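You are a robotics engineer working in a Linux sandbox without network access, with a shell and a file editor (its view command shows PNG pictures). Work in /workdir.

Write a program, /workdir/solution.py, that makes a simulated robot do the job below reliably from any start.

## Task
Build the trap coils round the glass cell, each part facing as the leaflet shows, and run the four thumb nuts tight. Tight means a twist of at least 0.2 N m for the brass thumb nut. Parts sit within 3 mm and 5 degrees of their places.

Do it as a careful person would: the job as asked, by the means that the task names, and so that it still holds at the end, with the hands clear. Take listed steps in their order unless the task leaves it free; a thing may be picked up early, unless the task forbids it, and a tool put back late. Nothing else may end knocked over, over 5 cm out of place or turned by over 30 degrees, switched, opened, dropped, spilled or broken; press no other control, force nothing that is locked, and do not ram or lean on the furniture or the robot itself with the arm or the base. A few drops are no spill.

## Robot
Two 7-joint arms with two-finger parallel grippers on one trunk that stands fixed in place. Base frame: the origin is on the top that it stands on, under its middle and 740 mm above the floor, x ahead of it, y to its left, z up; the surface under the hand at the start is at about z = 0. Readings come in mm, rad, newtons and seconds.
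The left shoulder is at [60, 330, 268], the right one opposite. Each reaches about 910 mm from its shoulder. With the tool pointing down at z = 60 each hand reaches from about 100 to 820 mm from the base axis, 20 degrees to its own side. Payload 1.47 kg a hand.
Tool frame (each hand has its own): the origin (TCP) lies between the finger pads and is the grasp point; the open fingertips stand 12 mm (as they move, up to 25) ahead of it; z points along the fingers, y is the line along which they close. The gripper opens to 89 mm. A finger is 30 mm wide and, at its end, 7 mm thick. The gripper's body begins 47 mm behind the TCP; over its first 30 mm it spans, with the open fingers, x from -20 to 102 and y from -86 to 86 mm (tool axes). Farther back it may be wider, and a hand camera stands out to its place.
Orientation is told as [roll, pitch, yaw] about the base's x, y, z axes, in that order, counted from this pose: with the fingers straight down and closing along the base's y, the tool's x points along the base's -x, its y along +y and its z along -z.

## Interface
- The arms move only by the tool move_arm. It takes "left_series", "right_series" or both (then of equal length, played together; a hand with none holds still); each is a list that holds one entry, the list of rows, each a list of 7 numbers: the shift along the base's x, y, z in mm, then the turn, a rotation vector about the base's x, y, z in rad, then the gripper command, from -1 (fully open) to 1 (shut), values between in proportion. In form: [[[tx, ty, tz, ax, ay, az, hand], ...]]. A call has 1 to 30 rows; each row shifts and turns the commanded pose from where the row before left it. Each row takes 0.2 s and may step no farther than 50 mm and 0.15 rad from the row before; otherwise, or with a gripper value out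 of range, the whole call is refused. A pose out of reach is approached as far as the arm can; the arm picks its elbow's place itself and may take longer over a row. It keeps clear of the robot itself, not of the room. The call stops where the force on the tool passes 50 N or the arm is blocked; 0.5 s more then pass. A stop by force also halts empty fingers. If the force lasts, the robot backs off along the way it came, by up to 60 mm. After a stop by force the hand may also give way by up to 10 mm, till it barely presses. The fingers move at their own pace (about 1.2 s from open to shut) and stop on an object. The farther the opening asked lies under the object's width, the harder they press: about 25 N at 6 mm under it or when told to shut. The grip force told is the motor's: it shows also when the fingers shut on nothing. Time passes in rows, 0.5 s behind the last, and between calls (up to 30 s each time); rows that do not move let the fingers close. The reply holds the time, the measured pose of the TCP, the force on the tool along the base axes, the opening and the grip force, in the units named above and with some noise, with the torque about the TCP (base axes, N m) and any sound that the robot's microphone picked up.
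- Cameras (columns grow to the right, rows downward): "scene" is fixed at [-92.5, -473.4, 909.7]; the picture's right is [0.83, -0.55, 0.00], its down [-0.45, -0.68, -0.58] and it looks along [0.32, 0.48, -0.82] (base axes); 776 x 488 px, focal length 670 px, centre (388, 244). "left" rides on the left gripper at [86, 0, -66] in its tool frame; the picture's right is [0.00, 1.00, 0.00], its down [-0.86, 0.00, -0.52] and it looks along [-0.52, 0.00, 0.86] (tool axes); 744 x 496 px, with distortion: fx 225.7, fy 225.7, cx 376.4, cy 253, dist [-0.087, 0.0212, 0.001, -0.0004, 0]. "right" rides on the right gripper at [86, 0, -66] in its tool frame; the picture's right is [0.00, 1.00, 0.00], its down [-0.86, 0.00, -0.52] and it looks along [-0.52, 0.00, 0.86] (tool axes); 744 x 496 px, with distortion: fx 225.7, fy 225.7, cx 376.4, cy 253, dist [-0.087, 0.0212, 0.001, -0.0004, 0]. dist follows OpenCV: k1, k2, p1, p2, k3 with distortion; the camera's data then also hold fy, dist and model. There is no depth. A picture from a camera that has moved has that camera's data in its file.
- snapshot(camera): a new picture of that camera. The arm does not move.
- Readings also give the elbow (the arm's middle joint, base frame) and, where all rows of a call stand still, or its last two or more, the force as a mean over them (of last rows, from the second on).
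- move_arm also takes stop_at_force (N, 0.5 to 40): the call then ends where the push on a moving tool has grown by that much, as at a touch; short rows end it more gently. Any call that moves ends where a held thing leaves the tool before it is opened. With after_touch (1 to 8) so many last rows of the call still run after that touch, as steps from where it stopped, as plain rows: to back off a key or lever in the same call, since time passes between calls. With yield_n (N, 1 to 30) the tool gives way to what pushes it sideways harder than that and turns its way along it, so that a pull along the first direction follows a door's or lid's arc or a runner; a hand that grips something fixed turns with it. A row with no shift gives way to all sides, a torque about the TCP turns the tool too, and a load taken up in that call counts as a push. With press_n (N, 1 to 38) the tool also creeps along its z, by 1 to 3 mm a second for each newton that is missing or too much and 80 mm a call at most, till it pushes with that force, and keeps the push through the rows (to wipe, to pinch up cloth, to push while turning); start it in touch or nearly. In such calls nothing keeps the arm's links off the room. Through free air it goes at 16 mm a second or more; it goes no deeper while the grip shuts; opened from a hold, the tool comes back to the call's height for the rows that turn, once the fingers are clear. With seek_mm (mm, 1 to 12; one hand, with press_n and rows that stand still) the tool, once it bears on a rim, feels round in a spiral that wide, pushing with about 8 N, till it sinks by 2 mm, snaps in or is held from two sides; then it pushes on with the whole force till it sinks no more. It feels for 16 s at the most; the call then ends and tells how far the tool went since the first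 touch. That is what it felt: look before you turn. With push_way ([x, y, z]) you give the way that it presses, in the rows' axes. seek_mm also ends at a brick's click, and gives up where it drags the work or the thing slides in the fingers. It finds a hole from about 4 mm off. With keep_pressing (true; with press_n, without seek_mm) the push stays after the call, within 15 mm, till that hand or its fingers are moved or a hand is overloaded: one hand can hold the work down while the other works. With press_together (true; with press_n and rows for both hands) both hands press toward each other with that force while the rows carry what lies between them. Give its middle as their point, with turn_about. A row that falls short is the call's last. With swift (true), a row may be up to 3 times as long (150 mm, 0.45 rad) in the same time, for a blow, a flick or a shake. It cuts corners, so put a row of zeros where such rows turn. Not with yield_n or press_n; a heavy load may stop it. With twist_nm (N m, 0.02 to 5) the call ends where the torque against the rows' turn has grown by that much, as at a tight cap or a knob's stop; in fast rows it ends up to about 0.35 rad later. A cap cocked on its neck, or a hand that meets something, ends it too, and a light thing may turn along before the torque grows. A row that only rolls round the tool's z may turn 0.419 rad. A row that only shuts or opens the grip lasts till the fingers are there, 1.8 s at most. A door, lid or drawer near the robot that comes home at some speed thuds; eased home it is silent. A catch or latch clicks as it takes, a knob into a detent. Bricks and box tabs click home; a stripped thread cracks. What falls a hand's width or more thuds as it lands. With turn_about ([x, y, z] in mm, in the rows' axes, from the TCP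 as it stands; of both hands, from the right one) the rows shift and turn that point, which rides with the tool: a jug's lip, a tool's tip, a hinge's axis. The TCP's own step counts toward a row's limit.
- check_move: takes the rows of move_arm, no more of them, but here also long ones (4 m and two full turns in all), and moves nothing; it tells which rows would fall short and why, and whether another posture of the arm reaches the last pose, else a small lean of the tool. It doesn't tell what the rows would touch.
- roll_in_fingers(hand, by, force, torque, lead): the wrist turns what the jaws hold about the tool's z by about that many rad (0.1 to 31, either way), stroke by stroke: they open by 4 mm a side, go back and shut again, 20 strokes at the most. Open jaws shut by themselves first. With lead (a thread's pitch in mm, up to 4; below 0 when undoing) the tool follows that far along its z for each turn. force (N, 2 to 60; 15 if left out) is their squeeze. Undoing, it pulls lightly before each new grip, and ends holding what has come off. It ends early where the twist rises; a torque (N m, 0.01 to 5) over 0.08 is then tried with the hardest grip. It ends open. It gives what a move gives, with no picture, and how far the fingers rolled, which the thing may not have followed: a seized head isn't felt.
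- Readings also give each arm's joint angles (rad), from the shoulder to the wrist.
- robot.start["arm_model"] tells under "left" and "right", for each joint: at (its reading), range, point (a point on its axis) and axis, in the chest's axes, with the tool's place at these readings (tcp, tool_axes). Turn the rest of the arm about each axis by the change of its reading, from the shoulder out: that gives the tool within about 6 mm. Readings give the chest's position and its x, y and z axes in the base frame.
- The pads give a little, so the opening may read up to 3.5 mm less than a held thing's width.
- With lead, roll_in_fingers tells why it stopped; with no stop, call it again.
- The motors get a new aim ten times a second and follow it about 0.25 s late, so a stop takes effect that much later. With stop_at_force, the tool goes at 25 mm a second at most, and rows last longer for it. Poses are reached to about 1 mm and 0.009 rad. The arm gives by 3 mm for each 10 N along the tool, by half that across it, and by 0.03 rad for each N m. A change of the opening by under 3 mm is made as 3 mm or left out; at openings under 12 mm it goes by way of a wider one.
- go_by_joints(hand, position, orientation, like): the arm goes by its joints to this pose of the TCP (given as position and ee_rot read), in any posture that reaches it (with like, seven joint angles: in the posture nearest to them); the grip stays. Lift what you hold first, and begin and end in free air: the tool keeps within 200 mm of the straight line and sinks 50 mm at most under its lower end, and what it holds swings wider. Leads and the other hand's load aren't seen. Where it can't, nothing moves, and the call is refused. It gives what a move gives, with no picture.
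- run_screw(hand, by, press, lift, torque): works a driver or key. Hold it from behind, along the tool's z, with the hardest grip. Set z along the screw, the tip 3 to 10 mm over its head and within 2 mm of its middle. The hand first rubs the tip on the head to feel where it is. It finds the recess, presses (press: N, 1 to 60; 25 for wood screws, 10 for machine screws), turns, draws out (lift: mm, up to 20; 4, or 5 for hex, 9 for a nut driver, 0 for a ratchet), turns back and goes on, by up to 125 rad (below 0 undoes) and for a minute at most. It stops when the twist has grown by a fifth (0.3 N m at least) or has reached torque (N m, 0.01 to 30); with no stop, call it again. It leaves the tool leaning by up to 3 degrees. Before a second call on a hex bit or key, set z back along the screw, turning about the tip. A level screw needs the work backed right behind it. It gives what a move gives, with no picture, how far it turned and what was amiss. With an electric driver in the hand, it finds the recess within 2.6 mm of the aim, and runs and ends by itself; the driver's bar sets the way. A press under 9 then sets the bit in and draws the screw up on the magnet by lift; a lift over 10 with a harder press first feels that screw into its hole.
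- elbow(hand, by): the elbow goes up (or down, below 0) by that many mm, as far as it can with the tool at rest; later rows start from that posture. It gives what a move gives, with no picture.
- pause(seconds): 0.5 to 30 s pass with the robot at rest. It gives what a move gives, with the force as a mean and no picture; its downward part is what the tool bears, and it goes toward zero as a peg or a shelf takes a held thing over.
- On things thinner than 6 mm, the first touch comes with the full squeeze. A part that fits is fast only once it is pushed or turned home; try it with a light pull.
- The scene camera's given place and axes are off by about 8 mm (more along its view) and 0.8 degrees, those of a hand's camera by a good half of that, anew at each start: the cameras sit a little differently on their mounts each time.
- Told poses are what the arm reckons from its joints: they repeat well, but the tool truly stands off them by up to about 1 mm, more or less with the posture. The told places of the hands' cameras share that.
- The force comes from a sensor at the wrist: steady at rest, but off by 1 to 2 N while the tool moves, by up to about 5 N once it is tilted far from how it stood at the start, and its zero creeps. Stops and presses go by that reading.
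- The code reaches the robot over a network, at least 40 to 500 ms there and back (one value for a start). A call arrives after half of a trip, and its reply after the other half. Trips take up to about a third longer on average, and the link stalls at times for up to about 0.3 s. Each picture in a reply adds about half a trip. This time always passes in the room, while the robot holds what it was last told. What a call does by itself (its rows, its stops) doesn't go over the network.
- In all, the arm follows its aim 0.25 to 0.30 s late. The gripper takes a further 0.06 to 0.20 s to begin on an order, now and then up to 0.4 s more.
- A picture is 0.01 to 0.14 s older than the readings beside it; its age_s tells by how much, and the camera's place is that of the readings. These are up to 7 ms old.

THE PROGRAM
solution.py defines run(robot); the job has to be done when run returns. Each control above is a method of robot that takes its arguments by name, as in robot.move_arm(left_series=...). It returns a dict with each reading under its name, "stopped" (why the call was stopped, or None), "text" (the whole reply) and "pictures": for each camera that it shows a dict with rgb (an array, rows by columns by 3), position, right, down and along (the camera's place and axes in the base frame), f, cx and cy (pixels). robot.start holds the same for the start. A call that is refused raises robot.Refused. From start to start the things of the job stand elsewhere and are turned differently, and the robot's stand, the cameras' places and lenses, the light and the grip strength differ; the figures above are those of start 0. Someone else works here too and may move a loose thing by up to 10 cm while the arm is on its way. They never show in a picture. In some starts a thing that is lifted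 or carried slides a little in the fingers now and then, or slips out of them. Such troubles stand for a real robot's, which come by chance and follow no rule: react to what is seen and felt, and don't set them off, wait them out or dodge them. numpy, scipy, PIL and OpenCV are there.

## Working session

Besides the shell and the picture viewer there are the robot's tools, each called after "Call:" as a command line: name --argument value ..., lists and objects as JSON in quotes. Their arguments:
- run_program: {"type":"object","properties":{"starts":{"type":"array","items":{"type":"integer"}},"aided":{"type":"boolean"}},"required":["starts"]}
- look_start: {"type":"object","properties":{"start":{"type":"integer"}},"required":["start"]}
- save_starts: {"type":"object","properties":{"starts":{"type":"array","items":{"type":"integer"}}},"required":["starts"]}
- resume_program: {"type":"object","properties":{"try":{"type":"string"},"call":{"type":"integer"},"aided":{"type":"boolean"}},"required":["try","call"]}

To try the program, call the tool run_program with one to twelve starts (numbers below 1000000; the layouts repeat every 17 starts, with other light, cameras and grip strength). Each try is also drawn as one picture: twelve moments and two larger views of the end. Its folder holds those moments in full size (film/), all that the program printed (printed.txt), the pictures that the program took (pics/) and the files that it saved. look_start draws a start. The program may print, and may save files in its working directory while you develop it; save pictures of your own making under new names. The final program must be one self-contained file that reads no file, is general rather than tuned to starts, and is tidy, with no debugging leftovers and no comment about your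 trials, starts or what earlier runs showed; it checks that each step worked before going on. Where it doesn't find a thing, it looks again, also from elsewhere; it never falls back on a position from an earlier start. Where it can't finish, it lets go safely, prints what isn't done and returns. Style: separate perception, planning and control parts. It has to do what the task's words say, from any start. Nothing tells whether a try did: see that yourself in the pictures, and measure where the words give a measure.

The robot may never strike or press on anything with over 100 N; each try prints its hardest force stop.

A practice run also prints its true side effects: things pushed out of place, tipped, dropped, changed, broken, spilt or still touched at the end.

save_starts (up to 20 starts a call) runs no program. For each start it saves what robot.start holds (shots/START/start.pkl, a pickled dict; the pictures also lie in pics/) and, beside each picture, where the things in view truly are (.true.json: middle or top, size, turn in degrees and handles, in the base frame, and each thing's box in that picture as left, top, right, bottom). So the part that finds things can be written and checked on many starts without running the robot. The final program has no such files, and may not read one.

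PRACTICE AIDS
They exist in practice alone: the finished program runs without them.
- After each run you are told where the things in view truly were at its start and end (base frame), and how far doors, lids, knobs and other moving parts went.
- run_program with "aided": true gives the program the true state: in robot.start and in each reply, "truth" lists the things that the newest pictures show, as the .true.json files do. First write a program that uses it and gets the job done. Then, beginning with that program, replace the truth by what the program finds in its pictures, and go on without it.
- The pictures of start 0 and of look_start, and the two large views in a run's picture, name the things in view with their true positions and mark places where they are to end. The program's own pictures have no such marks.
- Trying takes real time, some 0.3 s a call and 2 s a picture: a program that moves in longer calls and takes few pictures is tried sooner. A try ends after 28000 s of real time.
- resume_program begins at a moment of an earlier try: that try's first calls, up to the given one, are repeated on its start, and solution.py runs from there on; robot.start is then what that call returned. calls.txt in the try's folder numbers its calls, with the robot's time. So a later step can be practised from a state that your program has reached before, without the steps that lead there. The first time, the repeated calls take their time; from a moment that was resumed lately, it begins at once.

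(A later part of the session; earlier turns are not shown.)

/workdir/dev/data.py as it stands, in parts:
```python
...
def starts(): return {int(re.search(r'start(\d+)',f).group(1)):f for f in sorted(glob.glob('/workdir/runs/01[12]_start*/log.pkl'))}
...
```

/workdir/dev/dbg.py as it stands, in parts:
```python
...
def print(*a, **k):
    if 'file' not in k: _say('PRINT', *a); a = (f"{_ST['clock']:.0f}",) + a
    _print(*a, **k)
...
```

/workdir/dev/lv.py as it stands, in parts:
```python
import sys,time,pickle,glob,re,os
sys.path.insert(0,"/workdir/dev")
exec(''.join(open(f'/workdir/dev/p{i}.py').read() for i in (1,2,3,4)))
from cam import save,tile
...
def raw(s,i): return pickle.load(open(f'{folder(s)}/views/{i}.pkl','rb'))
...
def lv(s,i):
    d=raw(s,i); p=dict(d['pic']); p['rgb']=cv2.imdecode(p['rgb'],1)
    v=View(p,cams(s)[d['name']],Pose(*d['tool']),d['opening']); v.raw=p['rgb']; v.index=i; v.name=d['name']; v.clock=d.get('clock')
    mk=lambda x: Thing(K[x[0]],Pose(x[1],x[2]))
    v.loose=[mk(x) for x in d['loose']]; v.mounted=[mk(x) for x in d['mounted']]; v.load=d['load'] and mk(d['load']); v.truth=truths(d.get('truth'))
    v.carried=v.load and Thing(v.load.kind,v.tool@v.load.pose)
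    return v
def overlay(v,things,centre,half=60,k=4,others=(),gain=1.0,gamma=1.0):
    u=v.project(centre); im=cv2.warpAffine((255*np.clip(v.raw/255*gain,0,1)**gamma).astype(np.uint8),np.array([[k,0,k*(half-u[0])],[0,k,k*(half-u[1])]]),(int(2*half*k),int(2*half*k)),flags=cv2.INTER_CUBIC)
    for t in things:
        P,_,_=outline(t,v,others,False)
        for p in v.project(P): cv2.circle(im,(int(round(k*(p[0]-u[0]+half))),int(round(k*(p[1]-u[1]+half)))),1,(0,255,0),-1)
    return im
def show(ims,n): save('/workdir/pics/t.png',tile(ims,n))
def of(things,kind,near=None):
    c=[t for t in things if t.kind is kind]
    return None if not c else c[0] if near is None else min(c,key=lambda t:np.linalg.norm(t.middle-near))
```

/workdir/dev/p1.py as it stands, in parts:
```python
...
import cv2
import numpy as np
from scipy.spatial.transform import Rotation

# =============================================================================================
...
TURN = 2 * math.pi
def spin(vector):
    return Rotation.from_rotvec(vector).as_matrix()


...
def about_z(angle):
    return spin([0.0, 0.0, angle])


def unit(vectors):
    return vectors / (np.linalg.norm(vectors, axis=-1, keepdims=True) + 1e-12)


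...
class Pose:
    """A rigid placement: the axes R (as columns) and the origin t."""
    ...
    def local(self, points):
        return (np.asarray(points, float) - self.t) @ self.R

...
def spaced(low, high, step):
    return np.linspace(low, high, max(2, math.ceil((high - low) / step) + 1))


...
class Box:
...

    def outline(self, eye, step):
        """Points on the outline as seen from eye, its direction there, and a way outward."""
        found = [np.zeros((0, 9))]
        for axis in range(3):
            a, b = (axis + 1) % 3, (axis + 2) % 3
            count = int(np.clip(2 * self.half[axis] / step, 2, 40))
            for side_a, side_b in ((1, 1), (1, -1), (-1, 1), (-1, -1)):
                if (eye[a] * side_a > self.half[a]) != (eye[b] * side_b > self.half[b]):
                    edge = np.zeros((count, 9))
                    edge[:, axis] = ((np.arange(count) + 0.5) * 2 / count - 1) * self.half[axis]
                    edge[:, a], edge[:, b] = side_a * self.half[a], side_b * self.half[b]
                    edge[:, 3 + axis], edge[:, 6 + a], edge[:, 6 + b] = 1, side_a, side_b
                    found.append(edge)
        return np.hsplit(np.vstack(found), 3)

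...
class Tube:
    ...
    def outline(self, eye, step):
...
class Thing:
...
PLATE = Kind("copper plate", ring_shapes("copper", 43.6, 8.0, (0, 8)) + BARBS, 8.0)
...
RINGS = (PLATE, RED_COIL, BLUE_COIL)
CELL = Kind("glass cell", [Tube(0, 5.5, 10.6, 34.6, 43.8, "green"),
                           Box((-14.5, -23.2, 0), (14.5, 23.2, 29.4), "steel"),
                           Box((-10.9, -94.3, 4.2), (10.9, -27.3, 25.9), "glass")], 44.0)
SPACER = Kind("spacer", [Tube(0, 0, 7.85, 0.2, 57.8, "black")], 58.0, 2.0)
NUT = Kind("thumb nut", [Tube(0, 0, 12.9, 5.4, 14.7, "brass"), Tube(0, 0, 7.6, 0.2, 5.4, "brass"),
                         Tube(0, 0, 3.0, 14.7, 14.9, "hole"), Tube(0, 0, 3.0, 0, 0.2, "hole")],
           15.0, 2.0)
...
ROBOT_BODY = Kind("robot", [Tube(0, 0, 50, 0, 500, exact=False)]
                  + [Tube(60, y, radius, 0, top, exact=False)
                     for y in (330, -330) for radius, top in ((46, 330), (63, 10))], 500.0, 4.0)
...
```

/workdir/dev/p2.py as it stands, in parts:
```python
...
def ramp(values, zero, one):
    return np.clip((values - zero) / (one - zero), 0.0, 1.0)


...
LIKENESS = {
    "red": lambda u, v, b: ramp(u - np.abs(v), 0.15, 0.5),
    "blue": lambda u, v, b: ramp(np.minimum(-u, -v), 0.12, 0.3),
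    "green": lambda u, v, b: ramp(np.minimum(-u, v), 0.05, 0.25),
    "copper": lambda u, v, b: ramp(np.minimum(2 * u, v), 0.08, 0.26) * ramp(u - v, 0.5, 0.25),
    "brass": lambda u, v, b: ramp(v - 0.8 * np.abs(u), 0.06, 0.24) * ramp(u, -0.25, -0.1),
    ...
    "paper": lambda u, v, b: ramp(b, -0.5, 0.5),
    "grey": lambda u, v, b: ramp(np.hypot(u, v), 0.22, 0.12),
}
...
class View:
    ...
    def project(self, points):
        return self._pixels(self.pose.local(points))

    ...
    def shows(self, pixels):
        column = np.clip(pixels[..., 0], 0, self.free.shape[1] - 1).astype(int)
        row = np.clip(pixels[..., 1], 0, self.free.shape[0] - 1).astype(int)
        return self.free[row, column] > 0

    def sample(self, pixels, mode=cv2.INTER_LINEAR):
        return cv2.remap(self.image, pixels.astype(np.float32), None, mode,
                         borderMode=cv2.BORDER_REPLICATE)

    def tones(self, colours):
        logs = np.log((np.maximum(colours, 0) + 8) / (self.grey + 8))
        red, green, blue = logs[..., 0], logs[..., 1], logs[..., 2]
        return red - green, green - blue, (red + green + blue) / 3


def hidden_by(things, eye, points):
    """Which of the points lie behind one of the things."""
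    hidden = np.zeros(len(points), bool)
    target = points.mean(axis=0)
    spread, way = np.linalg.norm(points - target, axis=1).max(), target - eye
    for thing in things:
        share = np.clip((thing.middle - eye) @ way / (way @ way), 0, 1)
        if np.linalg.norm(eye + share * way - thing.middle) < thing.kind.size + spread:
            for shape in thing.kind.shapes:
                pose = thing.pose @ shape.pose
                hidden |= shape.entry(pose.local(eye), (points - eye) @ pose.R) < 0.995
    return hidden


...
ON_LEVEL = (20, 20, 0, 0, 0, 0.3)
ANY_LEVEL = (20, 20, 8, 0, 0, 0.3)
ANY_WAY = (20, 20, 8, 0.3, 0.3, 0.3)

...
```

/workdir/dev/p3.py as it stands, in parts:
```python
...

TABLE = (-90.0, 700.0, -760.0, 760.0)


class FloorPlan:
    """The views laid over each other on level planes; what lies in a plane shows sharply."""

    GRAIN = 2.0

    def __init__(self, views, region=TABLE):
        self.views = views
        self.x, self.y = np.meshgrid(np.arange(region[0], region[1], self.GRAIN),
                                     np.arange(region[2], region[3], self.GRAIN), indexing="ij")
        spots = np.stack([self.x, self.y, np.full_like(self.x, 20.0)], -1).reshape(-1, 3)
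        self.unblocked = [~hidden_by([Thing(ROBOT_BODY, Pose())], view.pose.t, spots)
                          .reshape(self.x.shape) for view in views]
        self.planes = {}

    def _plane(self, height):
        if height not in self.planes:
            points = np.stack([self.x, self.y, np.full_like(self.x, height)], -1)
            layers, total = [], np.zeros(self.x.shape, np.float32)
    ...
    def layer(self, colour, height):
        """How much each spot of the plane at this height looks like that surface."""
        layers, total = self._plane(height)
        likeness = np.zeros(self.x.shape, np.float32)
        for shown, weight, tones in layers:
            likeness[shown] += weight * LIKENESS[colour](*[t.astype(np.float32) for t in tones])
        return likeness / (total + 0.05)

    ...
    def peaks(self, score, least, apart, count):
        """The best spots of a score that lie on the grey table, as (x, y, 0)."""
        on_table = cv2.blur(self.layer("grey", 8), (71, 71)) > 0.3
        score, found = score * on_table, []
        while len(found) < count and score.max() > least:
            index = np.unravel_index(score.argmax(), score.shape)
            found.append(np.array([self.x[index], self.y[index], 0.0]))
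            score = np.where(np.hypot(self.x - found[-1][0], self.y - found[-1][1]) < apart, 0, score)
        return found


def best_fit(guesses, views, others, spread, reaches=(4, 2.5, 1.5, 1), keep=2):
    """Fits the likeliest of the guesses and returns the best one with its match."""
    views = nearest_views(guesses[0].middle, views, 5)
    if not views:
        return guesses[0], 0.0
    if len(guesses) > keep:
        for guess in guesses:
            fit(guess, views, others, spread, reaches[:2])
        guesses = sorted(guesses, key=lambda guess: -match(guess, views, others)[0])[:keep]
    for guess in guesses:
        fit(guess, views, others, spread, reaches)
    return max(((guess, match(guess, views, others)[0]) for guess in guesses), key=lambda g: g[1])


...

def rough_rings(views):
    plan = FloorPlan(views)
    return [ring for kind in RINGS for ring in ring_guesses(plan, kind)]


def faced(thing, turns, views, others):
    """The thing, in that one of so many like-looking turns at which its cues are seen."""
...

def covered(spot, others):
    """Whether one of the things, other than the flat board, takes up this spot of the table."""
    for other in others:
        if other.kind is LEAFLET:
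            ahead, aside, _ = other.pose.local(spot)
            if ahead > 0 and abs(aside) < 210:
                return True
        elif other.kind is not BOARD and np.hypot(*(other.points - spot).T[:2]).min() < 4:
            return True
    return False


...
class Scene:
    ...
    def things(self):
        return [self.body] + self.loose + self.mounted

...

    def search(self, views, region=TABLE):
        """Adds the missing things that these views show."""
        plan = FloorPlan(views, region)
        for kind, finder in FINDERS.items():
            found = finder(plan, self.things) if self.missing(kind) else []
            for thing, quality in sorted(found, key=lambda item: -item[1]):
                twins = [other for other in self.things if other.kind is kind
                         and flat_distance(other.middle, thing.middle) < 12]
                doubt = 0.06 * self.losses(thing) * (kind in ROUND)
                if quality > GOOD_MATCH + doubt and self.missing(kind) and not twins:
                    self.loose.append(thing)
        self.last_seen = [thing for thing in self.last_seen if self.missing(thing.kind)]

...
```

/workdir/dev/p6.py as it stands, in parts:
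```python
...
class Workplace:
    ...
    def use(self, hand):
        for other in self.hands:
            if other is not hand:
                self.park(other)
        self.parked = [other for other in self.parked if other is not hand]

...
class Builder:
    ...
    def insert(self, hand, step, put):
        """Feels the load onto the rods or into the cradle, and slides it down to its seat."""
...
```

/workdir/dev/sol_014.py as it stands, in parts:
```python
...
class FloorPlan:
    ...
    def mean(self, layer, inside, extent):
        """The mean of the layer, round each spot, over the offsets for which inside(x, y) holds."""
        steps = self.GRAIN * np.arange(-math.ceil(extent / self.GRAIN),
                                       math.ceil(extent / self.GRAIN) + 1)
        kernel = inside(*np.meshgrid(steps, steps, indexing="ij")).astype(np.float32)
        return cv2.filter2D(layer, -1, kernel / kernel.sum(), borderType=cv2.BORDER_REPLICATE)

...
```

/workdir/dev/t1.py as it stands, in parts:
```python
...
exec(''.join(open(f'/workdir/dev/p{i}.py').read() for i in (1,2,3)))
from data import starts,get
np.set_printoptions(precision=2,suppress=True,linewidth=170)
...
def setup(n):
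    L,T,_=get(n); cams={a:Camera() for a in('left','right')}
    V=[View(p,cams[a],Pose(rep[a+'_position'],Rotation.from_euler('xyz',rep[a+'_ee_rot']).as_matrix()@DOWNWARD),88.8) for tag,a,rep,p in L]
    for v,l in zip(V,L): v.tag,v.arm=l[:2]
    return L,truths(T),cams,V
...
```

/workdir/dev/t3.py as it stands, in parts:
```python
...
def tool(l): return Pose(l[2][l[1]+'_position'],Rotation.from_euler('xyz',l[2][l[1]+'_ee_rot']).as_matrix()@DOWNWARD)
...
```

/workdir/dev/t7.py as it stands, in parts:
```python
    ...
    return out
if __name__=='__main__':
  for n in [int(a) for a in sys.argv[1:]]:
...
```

View /workdir/pics/t.png

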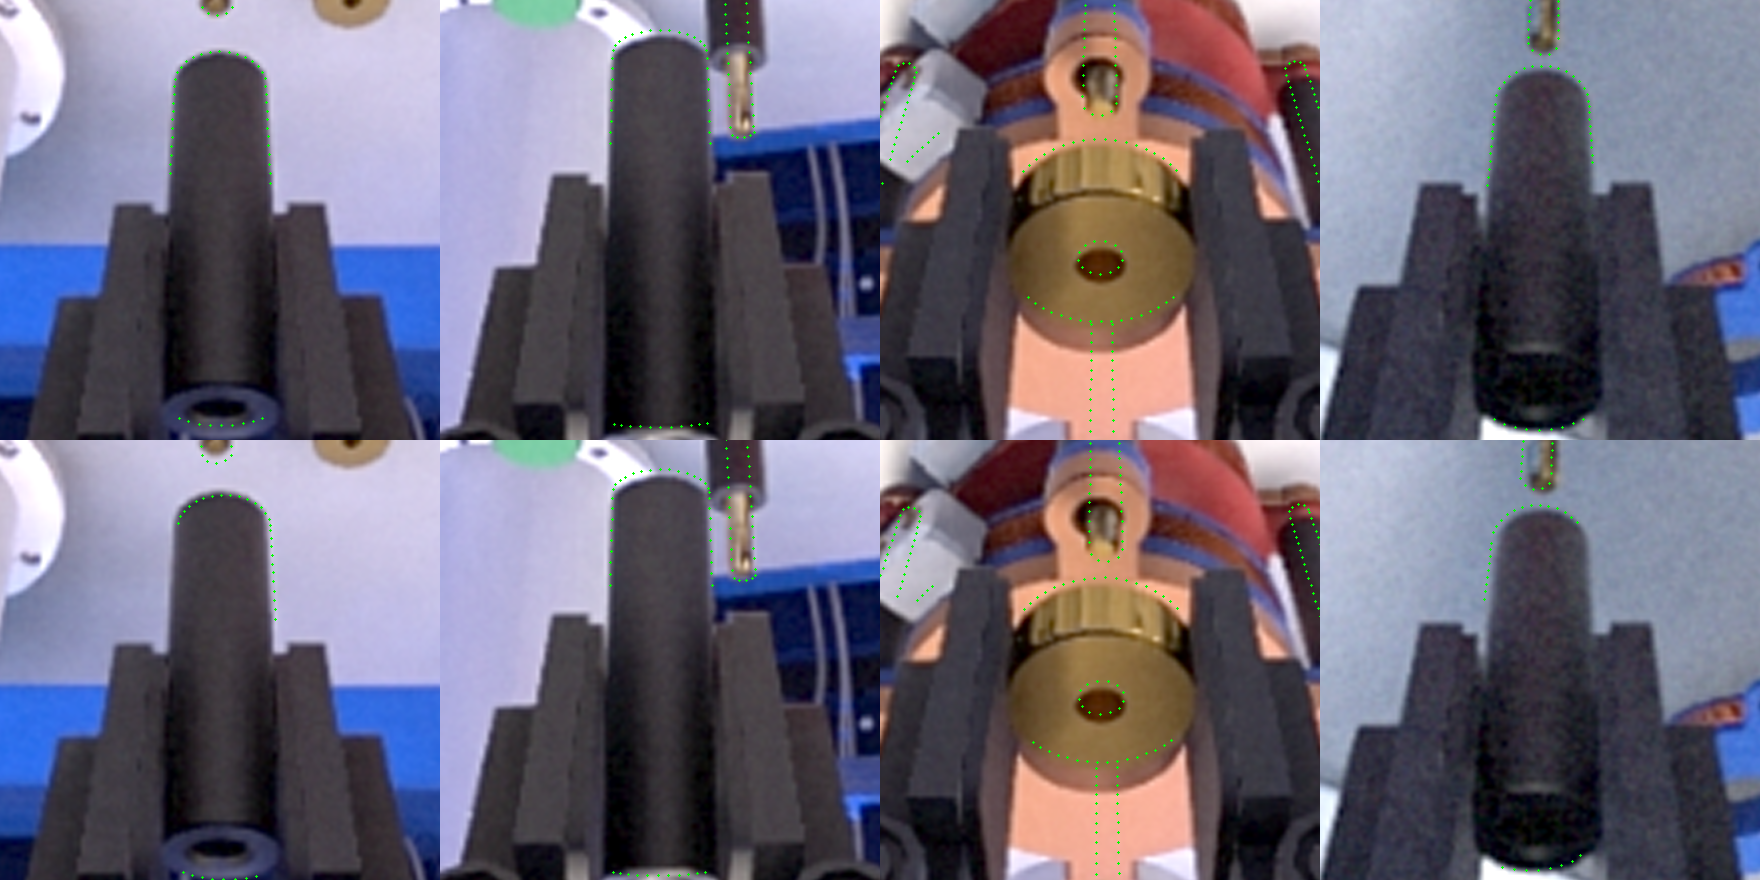

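```bash
cd /workdir/runs; cat > /tmp/ins2.py <<'E'
import re,sys,glob,numpy as np
for f in sorted(glob.glob(f'/workdir/runs/{sys.argv[1]}_start*/log.txt')):
    L=open(f).read().split('\n')
    for i,l in enumerate(L):
        if 'INSERT' in l:
            kind=re.search(r'INSERT (.*) seated',l).group(1); P=np.array(re.search(r'\[(.*?)\]',l).group(1).split(),float); entry=float(l.split()[-1]); n=0; out=[]; new=False
            for m in L[i+1:]:
                if 'settle' in m: n+=1; new=True
                elif 'lower' in m:
                    if new: p=np.array(re.search(r'p\[(.*?)\]',m).group(1).split(),float); out.append(f'({p[0]-P[0]:.1f},{p[1]-P[1]:.1f}){p[2]-entry:+.1f}'); new=False
                elif 'ODD' not in m: break
            if n>1 and kind!='glass cell': print(f.split('/')[-2][9:],kind,' '.join(out))
E
python3 /tmp/ins2.py 019; grep -v ODD 019_start48/log.txt | grep -A3 "view 25" | cut -c1-160
```

```text
38 copper plate (-0.2,0.0)-0.1 (1.4,-0.5)+1.3 (0.4,0.5)+0.7 (-0.8,0.7)-0.4 (-0.5,0.5)-1.7
39 spacer (-0.1,0.5)-0.7 (0.9,0.4)-0.3 (0.6,1.0)-0.5 (-0.8,1.2)-5.7
42 red coil (-0.2,-0.5)-0.5 (1.7,0.2)+0.6 (0.1,0.8)+0.0 (-0.7,0.5)-0.4 (-0.7,-0.2)-4.4
42 spacer (0.4,-0.1)-1.3 (1.0,0.2)-1.0 (0.5,1.4)-0.3 (-0.6,0.8)-0.3 (-1.0,-0.5)-1.8
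42 thumb nut (-0.4,0.0)-0.8 (1.7,0.0)+0.5 (0.9,1.9)+0.5 (-0.8,0.3)-2.8
42 thumb nut (0.3,-0.1)-1.1 (0.6,0.0)-2.5
48 red coil (-0.1,0.0)+3.1 (1.0,-0.3)+3.9 (0.6,1.1)+3.9 (-0.8,0.6)+3.9 (-1.5,0.2)+4.1 (-0.7,-1.1)+3.8 (0.3,-1.0)+3.5 (1.8,0.6)+3.8 (2.2,1.1)+4.4 (0.9,1.5)+4.3 (-1.5,1.8)+4.3 (-2.5,0.6)+4.1 (-3.2,-0.9)+4.4 (-1.2,-1.9)+4.2 (0.1,-2.4)+3.9 (0.9,-0.8)+3.9
49 spacer (-0.3,-0.4)-0.9 (0.8,-0.1)+0.3 (0.8,0.8)-0.4 (-0.6,1.2)-1.4
49 spacer (0.3,0.1)-0.6 (1.5,-0.0)-0.6 (1.2,1.3)-0.6 (-0.4,1.2)-0.8 (-0.6,-0.2)-0.7 (-0.2,-1.3)-0.4 (2.1,-1.3)-0.8 (3.1,-0.4)-0.6 (2.1,1.9)-0.8 (0.9,2.4)-0.5 (-1.4,2.3)-0.6 (-1.9,0.8)-0.9 (-2.2,-0.6)-0.6 (-1.3,-2.1)-0.5 (1.5,-2.7)-0.7 (2.3,-1.7)-0.9
49 thumb nut (0.3,-0.4)-0.6 (1.7,-0.4)-0.5 (0.8,0.5)-0.5 (-1.0,0.5)-1.5
49 thumb nut (-0.1,0.1)-0.8 (1.2,0.5)-0.5 (0.3,0.9)-0.8 (-1.1,1.6)-3.8
  326.4 c213   view 25 r p[291.45 133.14 161.5 ] F[-0.2  0.3 -4.2] w33.6 tw2.64
  326.4 c213   refit carry red coil q0.92 d[-0.18 -0.04  3.41] r[ -1.19   2.22 -34.05]
  333.6 c215   lower 38.5 r p[292.05 134.54  38.3 ] F[-0.2  0.5 -4.3] w33.6 tw2.48
  335.9 c216   lower 26.5 r p[292.55 134.34  30.8 ] F[-0.5  0.4 -3.1] w33.6 tw2.47 STOP
```

```bash
cd /workdir/dev
cp -r /workdir/dev /workdir/dev_019 2>/dev/null; cat > /tmp/a.py <<'E'
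exec(open('/workdir/dev/lv.py').read())
FloorPlan.GRAIN=4.0
LIKENESS['table']=lambda u,v,b: ramp(np.hypot(u,v),0.25,0.15)*ramp(b,-0.9,-0.5)
import matplotlib; matplotlib.use('Agg')
E
cat > /tmp/a.py <<'E'
exec(open('/workdir/dev/lv.py').read())
FloorPlan.GRAIN=4.0
LIKENESS['table']=lambda u,v,b: ramp(np.hypot(u,v),0.25,0.15)*ramp(b,-1.0,-0.6)
ims=[]
for s in (34,36,38,39,40,42,44,46,47,48,49,50):
    vs=[lv(s,i) for i in range(12)]
    plan=FloorPlan(vs,(-260,900,-900,900)); L=plan.layer('table',0)
    im=np.repeat((255*L[::-1,::-1]).astype(np.uint8)[...,None],3,2).copy(); cv2.putText(im,str(s),(2,285),0,0.6,(255,255,0),2); ims.append(im)
show(ims,3)
E
python3 /tmp/a.py
```

```text
(no output)
```

View /workdir/pics/t.png

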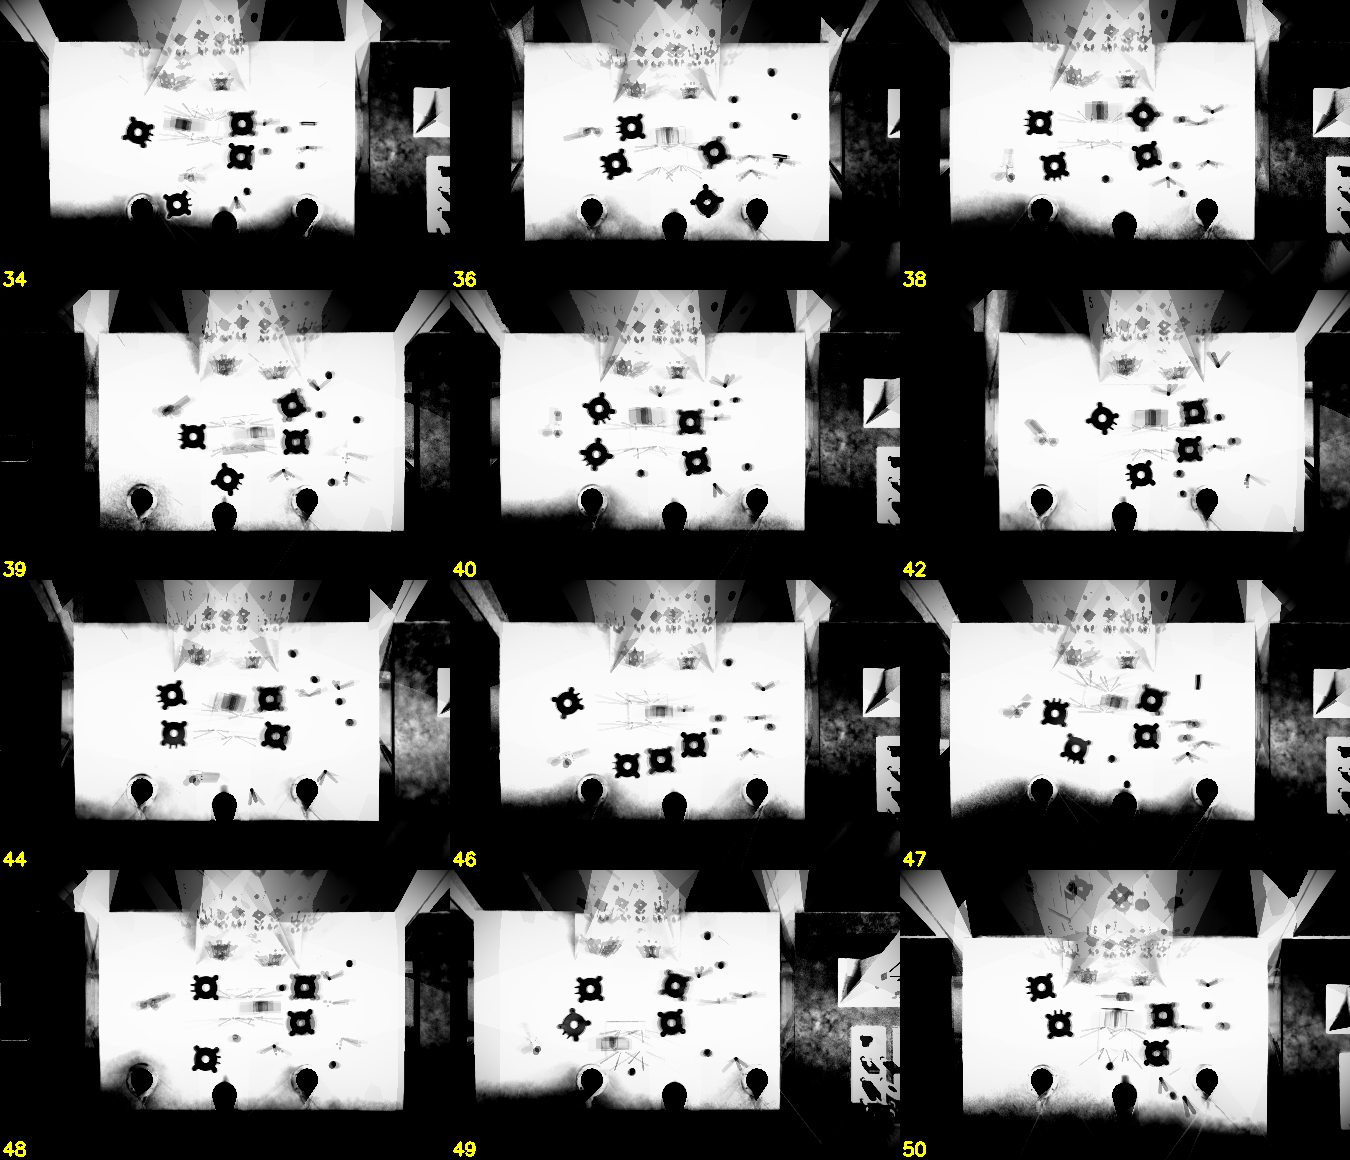

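```bash
cd /workdir/dev; cat > ed.py <<'E'
def sub(f,*pairs):
    f='/workdir/dev/'+f; s=open(f).read()
    for a,b in zip(pairs[::2],pairs[1::2]):
        assert s.count(a)==1,(s.count(a),a)
        s=s.replace(a,b)
    open(f,'w').write(s)
def cut(f,a,b,new):
    """replaces from the start of a up to (not including) b"""
    f='/workdir/dev/'+f; s=open(f).read(); assert s.count(a)==1,(s.count(a),a)
    i=s.index(a); j=s.index(b,i+1) if b else len(s); open(f,'w').write(s[:i]+new+s[j:])
E
cat > /tmp/e.py <<'E'
exec(open('/workdir/dev/ed.py').read())
sub('p2.py','''    "grey": lambda u, v, b: ramp(np.hypot(u, v), 0.22, 0.12),''','''    "table": lambda u, v, b: ramp(np.hypot(u, v), 0.25, 0.15) * ramp(b, -1.0, -0.6),''')
sub('p3.py','''TABLE = (-90.0, 700.0, -760.0, 760.0)
''','''Region = namedtuple("Region", "near far right left")
WITHIN_SIGHT = Region(-170.0, 900.0, -950.0, 950.0)
TABLE_DEPTH = 800.0
''','''    GRAIN = 2.0

    def __init__(self, views, region=TABLE):
        self.views = views
        self.x, self.y = np.meshgrid(np.arange(region[0], region[1], self.GRAIN),
                                     np.arange(region[2], region[3], self.GRAIN), indexing="ij")
''','''    def __init__(self, views, region, grain=2.0):
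        self.views, self.grain = views, grain
        self.x, self.y = np.meshgrid(np.arange(region.near, region.far, grain),
                                     np.arange(region.right, region.left, grain), indexing="ij")
''','''        """The best spots of a score that lie on the grey table, as (x, y, 0)."""
        on_table = cv2.blur(self.layer("grey", 8), (71, 71)) > 0.3
        score, found = score * on_table, []
''','''        """The best spots of a score, as (x, y, 0)."""
        found = []
''','''def best_fit(''','''def find_table(views):
    """The table's top, by where its grey ends ahead and to both sides."""
    plan = FloorPlan(views, WITHIN_SIGHT, 4.0)
    grey, xs, ys = plan.layer("table", 0), plan.x[:, 0], plan.y[0]

    def end(places, profile):
        drops = (profile[:-4] - profile[4:]) * (np.abs(places[2:-2]) > 380)
        return places[2:-2][drops.argmax()]

    far = end(xs[xs > 0], grey[xs > 0][:, np.abs(ys) < 450].mean(axis=1))
    across = grey[(xs > 100) & (xs < far)].mean(axis=0)
    return Region(far - TABLE_DEPTH, far, end(ys[ys < 0][::-1], across[ys < 0][::-1]),
                  end(ys[ys > 0], across[ys > 0]))


def best_fit(''','''def rough_rings(views):
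    plan = FloorPlan(views)''','''def rough_rings(views, table):
    plan = FloorPlan(views, table)''')
s=open('/workdir/dev/p3.py').read().replace('self.GRAIN','self.grain'); open('/workdir/dev/p3.py','w').write(s)
sub('p3.py','def search(self, views, region=TABLE):','def search(self, views, region):')
E
python3 /tmp/e.py; cat > /tmp/a.py <<'E'
exec(open('/workdir/dev/t1.py').read().split("if __name__")[0].replace('from data','sys.path.insert(0,"/workdir/dev")\nfrom data'))
for n in sorted(starts()):
    L,TT,cams,V=setup(n); t=find_table([v for v in V if v.tag=='survey']); print(n,tuple(map(int,t)),t.left-t.right)
exec(open('/workdir/dev/lv.py').read())
for s in (34,36,38,39,40,42,44,46,47,48,49,50):
    t=find_table([lv(s,i) for i in range(12)]); print(s%17,tuple(map(int,t)),t.left-t.right)
E
python3 /tmp/a.py; sed -n '40,80p' t1.py; cat all1.sh t7.py
```

```text
0 (-78, 722, -522, 698) 1220.0
1 (-86, 714, -422, 802) 1224.0
2 (-74, 726, -634, 598) 1232.0
3 (-66, 734, -830, 398) 1228.0
4 (-70, 730, -522, 698) 1220.0
5 (-74, 726, -730, 558) 1288.0
6 (-78, 722, -518, 698) 1216.0
7 (-118, 682, -470, 738) 1208.0
8 (-70, 730, -730, 502) 1232.0
9 (-74, 726, -526, 706) 1232.0
10 (-78, 722, -626, 598) 1224.0
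11 (-82, 718, -526, 686) 1212.0
12 (-70, 730, -522, 698) 1220.0
13 (-70, 730, -522, 706) 1228.0
14 (-74, 726, -722, 550) 1272.0
16 (-174, 626, -574, 650) 1224.0
0 (-70, 730, -526, 698) 1224.0
2 (-78, 722, -622, 598) 1220.0
4 (-70, 730, -522, 694) 1216.0
5 (-74, 726, -726, 502) 1228.0
6 (-78, 722, -526, 694) 1220.0
8 (-78, 722, -726, 506) 1232.0
10 (-74, 726, -666, 602) 1268.0
12 (-74, 726, -522, 698) 1220.0
13 (-70, 730, -522, 694) 1216.0
14 (-74, 726, -722, 502) 1224.0
15 (-74, 726, -418, 802) 1220.0
16 (-170, 630, -578, 654) 1232.0
    plan=FloorPlan(S); known=[Thing(ROBOT_BODY,Pose())]
    for k,f in FINDERS.items():
        t1=time.time(); found=f(plan,known); report(k,found,TT)
        cnt={PLATE:2,SPACER:4,NUT:4}.get(k,1)
        new=[]
        for t,q in sorted(found,key=lambda f:-f[1]):
            if len(new)<cnt and q>GOOD_MATCH and all(flat_distance(t.middle,o.middle)>12 for o in new): new.append(t)
        known+=new
    pickle.dump([(t.kind.name,t.pose.t,t.pose.R) for t in known],open(f'/tmp/scene{n}.pkl','wb'))
    print('   time',round(time.time()-t0,1))
(OMP_NUM_THREADS=1 python3 t1.py 0 1 2 3 4 5 6 7 > /tmp/a.txt & OMP_NUM_THREADS=1 python3 t1.py 8 9 10 11 12 13 14 16 > /tmp/b.txt; wait) && cat /tmp/a.txt /tmp/b.txt | tr -d '\n' | sed 's/time [0-9]*\.[0-9]/\n/g; s/   */ /g; s/ -\?0d//g; s/ [012]\.[0-9]mm//g; s/q0//g'
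import sys,time,pickle,resource
exec(''.join(open(f'/workdir/dev/p{i}.py').read() for i in (1,2,3,4)))
np.set_printoptions(precision=0,suppress=True,linewidth=170)
K={k.name:k for k in (*STOCK,ROBOT_BODY)}
def scene(n):
    s=Scene(); s.loose=[Thing(K[a],Pose(t,R)) for a,t,R in pickle.load(open(f'/tmp/scene{n}.pkl','rb')) if a!='robot']; return s
def play(s):
    arms=[Arm(1),Arm(-1)]; out=[]; cur={a:a.tool_at([340,.65*a.side,300,0,0,3.14]) for a in arms}
    for step in STEPS:
        seat=s.stand.pose@step.seat
        for att in range(25):
            P=Planner(arms,s,step.kind); m=P.best_move(s.of(step.kind),seat)
            if m is None: out.append(f'NONE {step.kind.name} {[t.middle for t in s.of(step.kind)]}'); s.loose.remove(s.of(step.kind)[0]); s.mounted.append(Thing(step.kind,seat)); break
            rel=Relief(s.besides(m.thing)); hold=m.hold.inverse(); end=Thing(step.kind,m.put@hold); seated=m.seats
            a=m.arm; pts=np.vstack([P.points,hold.apply(step.kind.points)])
            r1=a.route(cur[a],3.14,raised(m.pick,P.points),P.points,Relief(s.things)); r2=a.route(raised(m.pick,pts),3.14,raised(m.put,pts),pts,rel); cur[a]=raised(m.put,pts)
            c=[a.clearance(m.pick,P.points,rel),a.clearance(m.put,P.points,Relief(s.obstacles,spared=seat.t) if seated else rel)]; l=[round(180-math.degrees(p.tilt)) for p in (m.pick,m.put)]
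            if not seated or min(c)<4 or max(l)>0 or not r1 or not r2: out.append(f"{step.kind.name} {m.thing.middle} {'L' if a.side>0 else 'R'} clear{c} lean{l} D{a.stretch(m.pick):.0f} {a.polar(m.pick)*[1,57,1,57,57,57]} {'' if seated else 'RELAY '+str(end.middle)+' t%d'%math.degrees(end.pose.tilt)} {'' if r1 and r2 else 'NOROUTE'+str((bool(r1),bool(r2)))}")
            if not r1 or not r2: a.failures.append(m.pick); continue
            s.loose.remove(m.thing)
            if seated: s.mounted.append(Thing(step.kind,seat)); break
            s.loose.append(end)
        else: out.append('LOOP '+step.kind.name)
    for nut in s.mounted[-4:]:
        nut.pose.t[2]=NUT_TIGHT
        if Planner(arms,s,NUT).best_reach(nut) is None: out.append('NO REACH')
    return out
if __name__=='__main__':
  for n in [int(a) for a in sys.argv[1:]]:
    t0=time.time(); out=play(scene(n))
    print(n,f'{time.time()-t0:.0f}s'); [print('    ',o) for o in out]
```

```bash
cd /workdir/dev; cat > /tmp/e.py <<'E'
exec(open('/workdir/dev/ed.py').read())
cut('p2.py','def hidden_by(','def outline(','''def first_met(things, eye, points):
    """At what multiple of the way to each point its ray first meets a thing, and the colour there."""
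    entries, colours = np.full(len(points), np.inf), np.full(len(points), None)
    for thing in things:
        for shape in thing.kind.shapes:
            pose = thing.pose @ shape.pose
            entry = shape.entry(pose.local(eye), (points - eye) @ pose.R)
            colours[entry < entries] = shape.colour
            entries = np.minimum(entries, entry)
    return entries, colours


def hidden_by(things, eye, points):
    """Which of the points lie behind one of the things."""
    target = points.mean(axis=0)
    spread, way = np.linalg.norm(points - target, axis=1).max(), target - eye

    def in_the_way(thing):
        share = np.clip((thing.middle - eye) @ way / (way @ way), 0, 1)
        return np.linalg.norm(eye + share * way - thing.middle) < thing.kind.size + spread

    return first_met(filter(in_the_way, things), eye, points)[0] < 0.995


''')
sub('p2.py','ANY_WAY = (20, 20, 8, 0.3, 0.3, 0.3)','ANY_WAY = (20, 20, 20, 0.3, 0.3, 0.3)','ANY_LEVEL = (20, 20, 8, 0, 0, 0.3)\n','')
sub('p3.py','''def covered(spot, others):''','''WARM_COLOURS = ("brass", "copper", "rod", "barb")


def stray_spots(kind, views, others, region):
    """Spots in space where the views agree on a part's colour, and no known thing explains it."""
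    grain, shape = 4.0, kind.shapes[0]
    grid = np.stack(np.meshgrid(np.arange(region.near, region.far, grain),
                                np.arange(region.right, region.left, grain),
                                np.arange(2, 140, grain), indexing="ij"), -1).astype(np.float32)
    alike = WARM_COLOURS if shape.colour in WARM_COLOURS else (shape.colour,)

    def sighted(view, points):
        pixels = view.project(points)
        steep = unit(view.pose.t - points)[..., 2] > 0.4
        return view.shows(pixels) & steep, LIKENESS[shape.colour](*view.tones(view.sample(pixels)))

    votes = np.stack([sum(np.prod(sighted(view, layer), axis=0) for view in views) for layer in grid])
    points = grid[votes > 1.0]
    if not len(points):
        return []
    backing, witnesses = np.zeros(len(points)), np.zeros(len(points))
    for view in views:
        seen, likeness = np.hstack([np.vstack(sighted(view, part[None]))
                                    for part in np.array_split(points, len(points) // 30000 + 1)])
        entries, colours = first_met(others, view.pose.t, points)
        seen *= (entries > 1) & ~np.isin(colours, alike)
        backing, witnesses = backing + seen * likeness, witnesses + seen
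    hull = np.zeros(votes.shape, np.float32)
    hull[votes > 1.0] = (backing / (witnesses + 0.7)) ** 2
    spread = min(shape.size, 40) / grain / 2
    hull = ndimage.gaussian_filter(hull, (spread, spread, 1.2), mode="constant")
    spots = []
    while len(spots) < 3 and hull.max() > 0.03:
        spots.append(grid[np.unravel_index(hull.argmax(), hull.shape)].astype(float))
        hull[np.linalg.norm(grid - spots[-1], axis=-1) < 1.2 * shape.size + 8] = 0
    return spots


def stray_turns(kind):
    """Ways in which a fallen part may be turned, so close together that a fit bridges the gaps."""
    steepest, step, spins = {NUT: (math.pi, 0.55, [0.0]), SPACER: (1.6, 0.4, [0.0]),
                             CELL: (1.6, 0.8, np.arange(16) * TURN / 16)}.get(
        kind, (1.2, 0.4, np.arange(4) * TURN / 16))
    turns = []
    for tilt in spaced(0, steepest, step):
        for heading in np.linspace(0, TURN, max(1, round(TURN * math.sin(tilt) / step)), False):
            turns += [spin(tilt * about_z(heading)[:, 0]) @ about_z(angle) for angle in spins]
    return turns


def find_strays(kind, views, others, region):
    """Parts that lie anyhow and anywhere: on the stand, on other things, or aslant."""
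    found = []
    for spot in stray_spots(kind, views, others, region):
        guesses = [Thing(kind, Pose(spot - turn @ kind.shapes[0].pose.t, turn))
                   for turn in stray_turns(kind)]
        thing, quality = best_fit(guesses, views, others, ANY_WAY, (8, 5, 3, 2, 1.5, 1, 1), keep=8)
        found.append((faced(thing, 4, views, others) if kind in RINGS else thing, quality))
    return found


def covered(spot, others):''')
sub('p1.py','import numpy as np\n','import numpy as np\nfrom scipy import ndimage\n')
E
python3 /tmp/e.py; cat > /tmp/a.py <<'E'
exec(open('/workdir/dev/lv.py').read())
ims=[]
for s,idx,kind in ((48,(57,58,59),PLATE),(50,(25,26,27),PLATE),(49,(74,75,76),NUT),(39,(72,73,74),NUT),(44,(55,56,57),NUT)):
    vs=[lv(s,i) for i in idx]; known=[Thing(ROBOT_BODY,Pose())]+vs[0].loose+vs[0].mounted; c=np.mean([v.tool.t for v in vs],0)
    reg=Region(max(c[0]-220,-70),min(c[0]+220,720),c[1]-220,c[1]+220)
    t0=time.time(); sp=stray_spots(kind,vs,known,reg); t1=time.time()
    f=find_strays(kind,vs,known,reg); print(s,len(stray_turns(kind)),f'{t1-t0:.1f}s {time.time()-t1:.1f}s',sp)
    for th,q in f:
        tt=of([t for v in vs for t in v.truth],kind,th.middle); print('   ',th.middle,round(math.degrees(th.pose.tilt)),round(math.degrees(th.pose.yaw)),f'q{q:.2f}','| truth',tt.middle,tt.tilt,tt.raw['yaw'])
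    if f:
        th=max(f,key=lambda x:x[1])[0]; ims+=[overlay(v,[th],th.middle,90 if kind is PLATE else 30,1.7 if kind is PLATE else 5,known,1.3,0.8) for v in vs]
show(ims,6)
E
python3 /tmp/a.py
```

```text
48 132 0.5s 24.1s [array([349.35, -33.69, 110.  ]), array([305.35, -77.69, 114.  ]), array([365.35, -93.69, 106.  ])]
    [333.7  -48.81 111.93] 12 179 q0.71 | truth [332.8  -48.89 111.  ] 12 179.0
    [309.   -88.14  97.9 ] 70 -26 q0.16 | truth [332.8  -48.89 111.  ] 12 179.0
    [370.52 -92.9   92.9 ] 77 87 q0.16 | truth [332.8  -48.89 111.  ] 12 179.0
50 132 0.7s 19.3s [array([250.87,  59.86,  46.  ]), array([230.87,   3.86,  34.  ]), array([434.87, -56.14,  50.  ])]
    [231.17  50.67  40.27] 19 -92 q0.74 | truth [232.78  52.8   40.  ] 18 -92.0
    [223.     4.18  19.13] 62 -112 q0.28 | truth [232.78  52.8   40.  ] 18 -92.0
    [449.17 -53.91  36.65] 66 153 q0.17 | truth [232.78  52.8   40.  ] 18 -92.0
49 45 0.3s 6.6s [array([277.46, 151.65,  30.  ]), array([281.46, 155.65,  54.  ]), array([281.46, 171.65,  74.  ])]
    [273.29 151.3   36.01] 68 3 q0.70 | truth [272. 152.  34.] 64 5.0
    [273.32 151.3   36.01] 68 25 q0.70 | truth [272. 152.  34.] 64 5.0
    [275.79 178.8   75.98] 88 -57 q0.34 | truth [272. 152.  34.] 64 5.0
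39 45 0.2s 3.4s [array([ 188.1 , -454.34,   10.  ]), array([ 208.1 , -434.34,   62.  ]), array([ 196.1 , -454.34,   34.  ])]
    [ 189.21 -453.95    7.04] 180 -119 q0.83 | truth [ 190. -454.    8.] 180 78.0
    [ 207.21 -432.66   57.4 ] 94 -93 q0.19 | truth [ 190. -454.    8.] 180 78.0
    [ 189.24 -453.96    7.13] 179 -121 q0.83 | truth [ 190. -454.    8.] 180 78.0
44 45 0.2s 4.2s [array([ 400.2 , -121.63,   10.  ]), array([ 404.2 , -117.63,   34.  ]), array([ 388.2 , -105.63,   50.  ])]
    [ 398.83 -121.28    7.31] 178 -117 q0.80 | truth [ 399. -123.    8.] 180 -148.0
    [ 398.78 -121.26    7.32] 178 120 q0.80 | truth [ 399. -123.    8.] 180 -148.0
    [ 397.74 -119.22    6.9 ] 17 3 q0.59 | truth [ 399. -123.    8.] 180 -148.0
```

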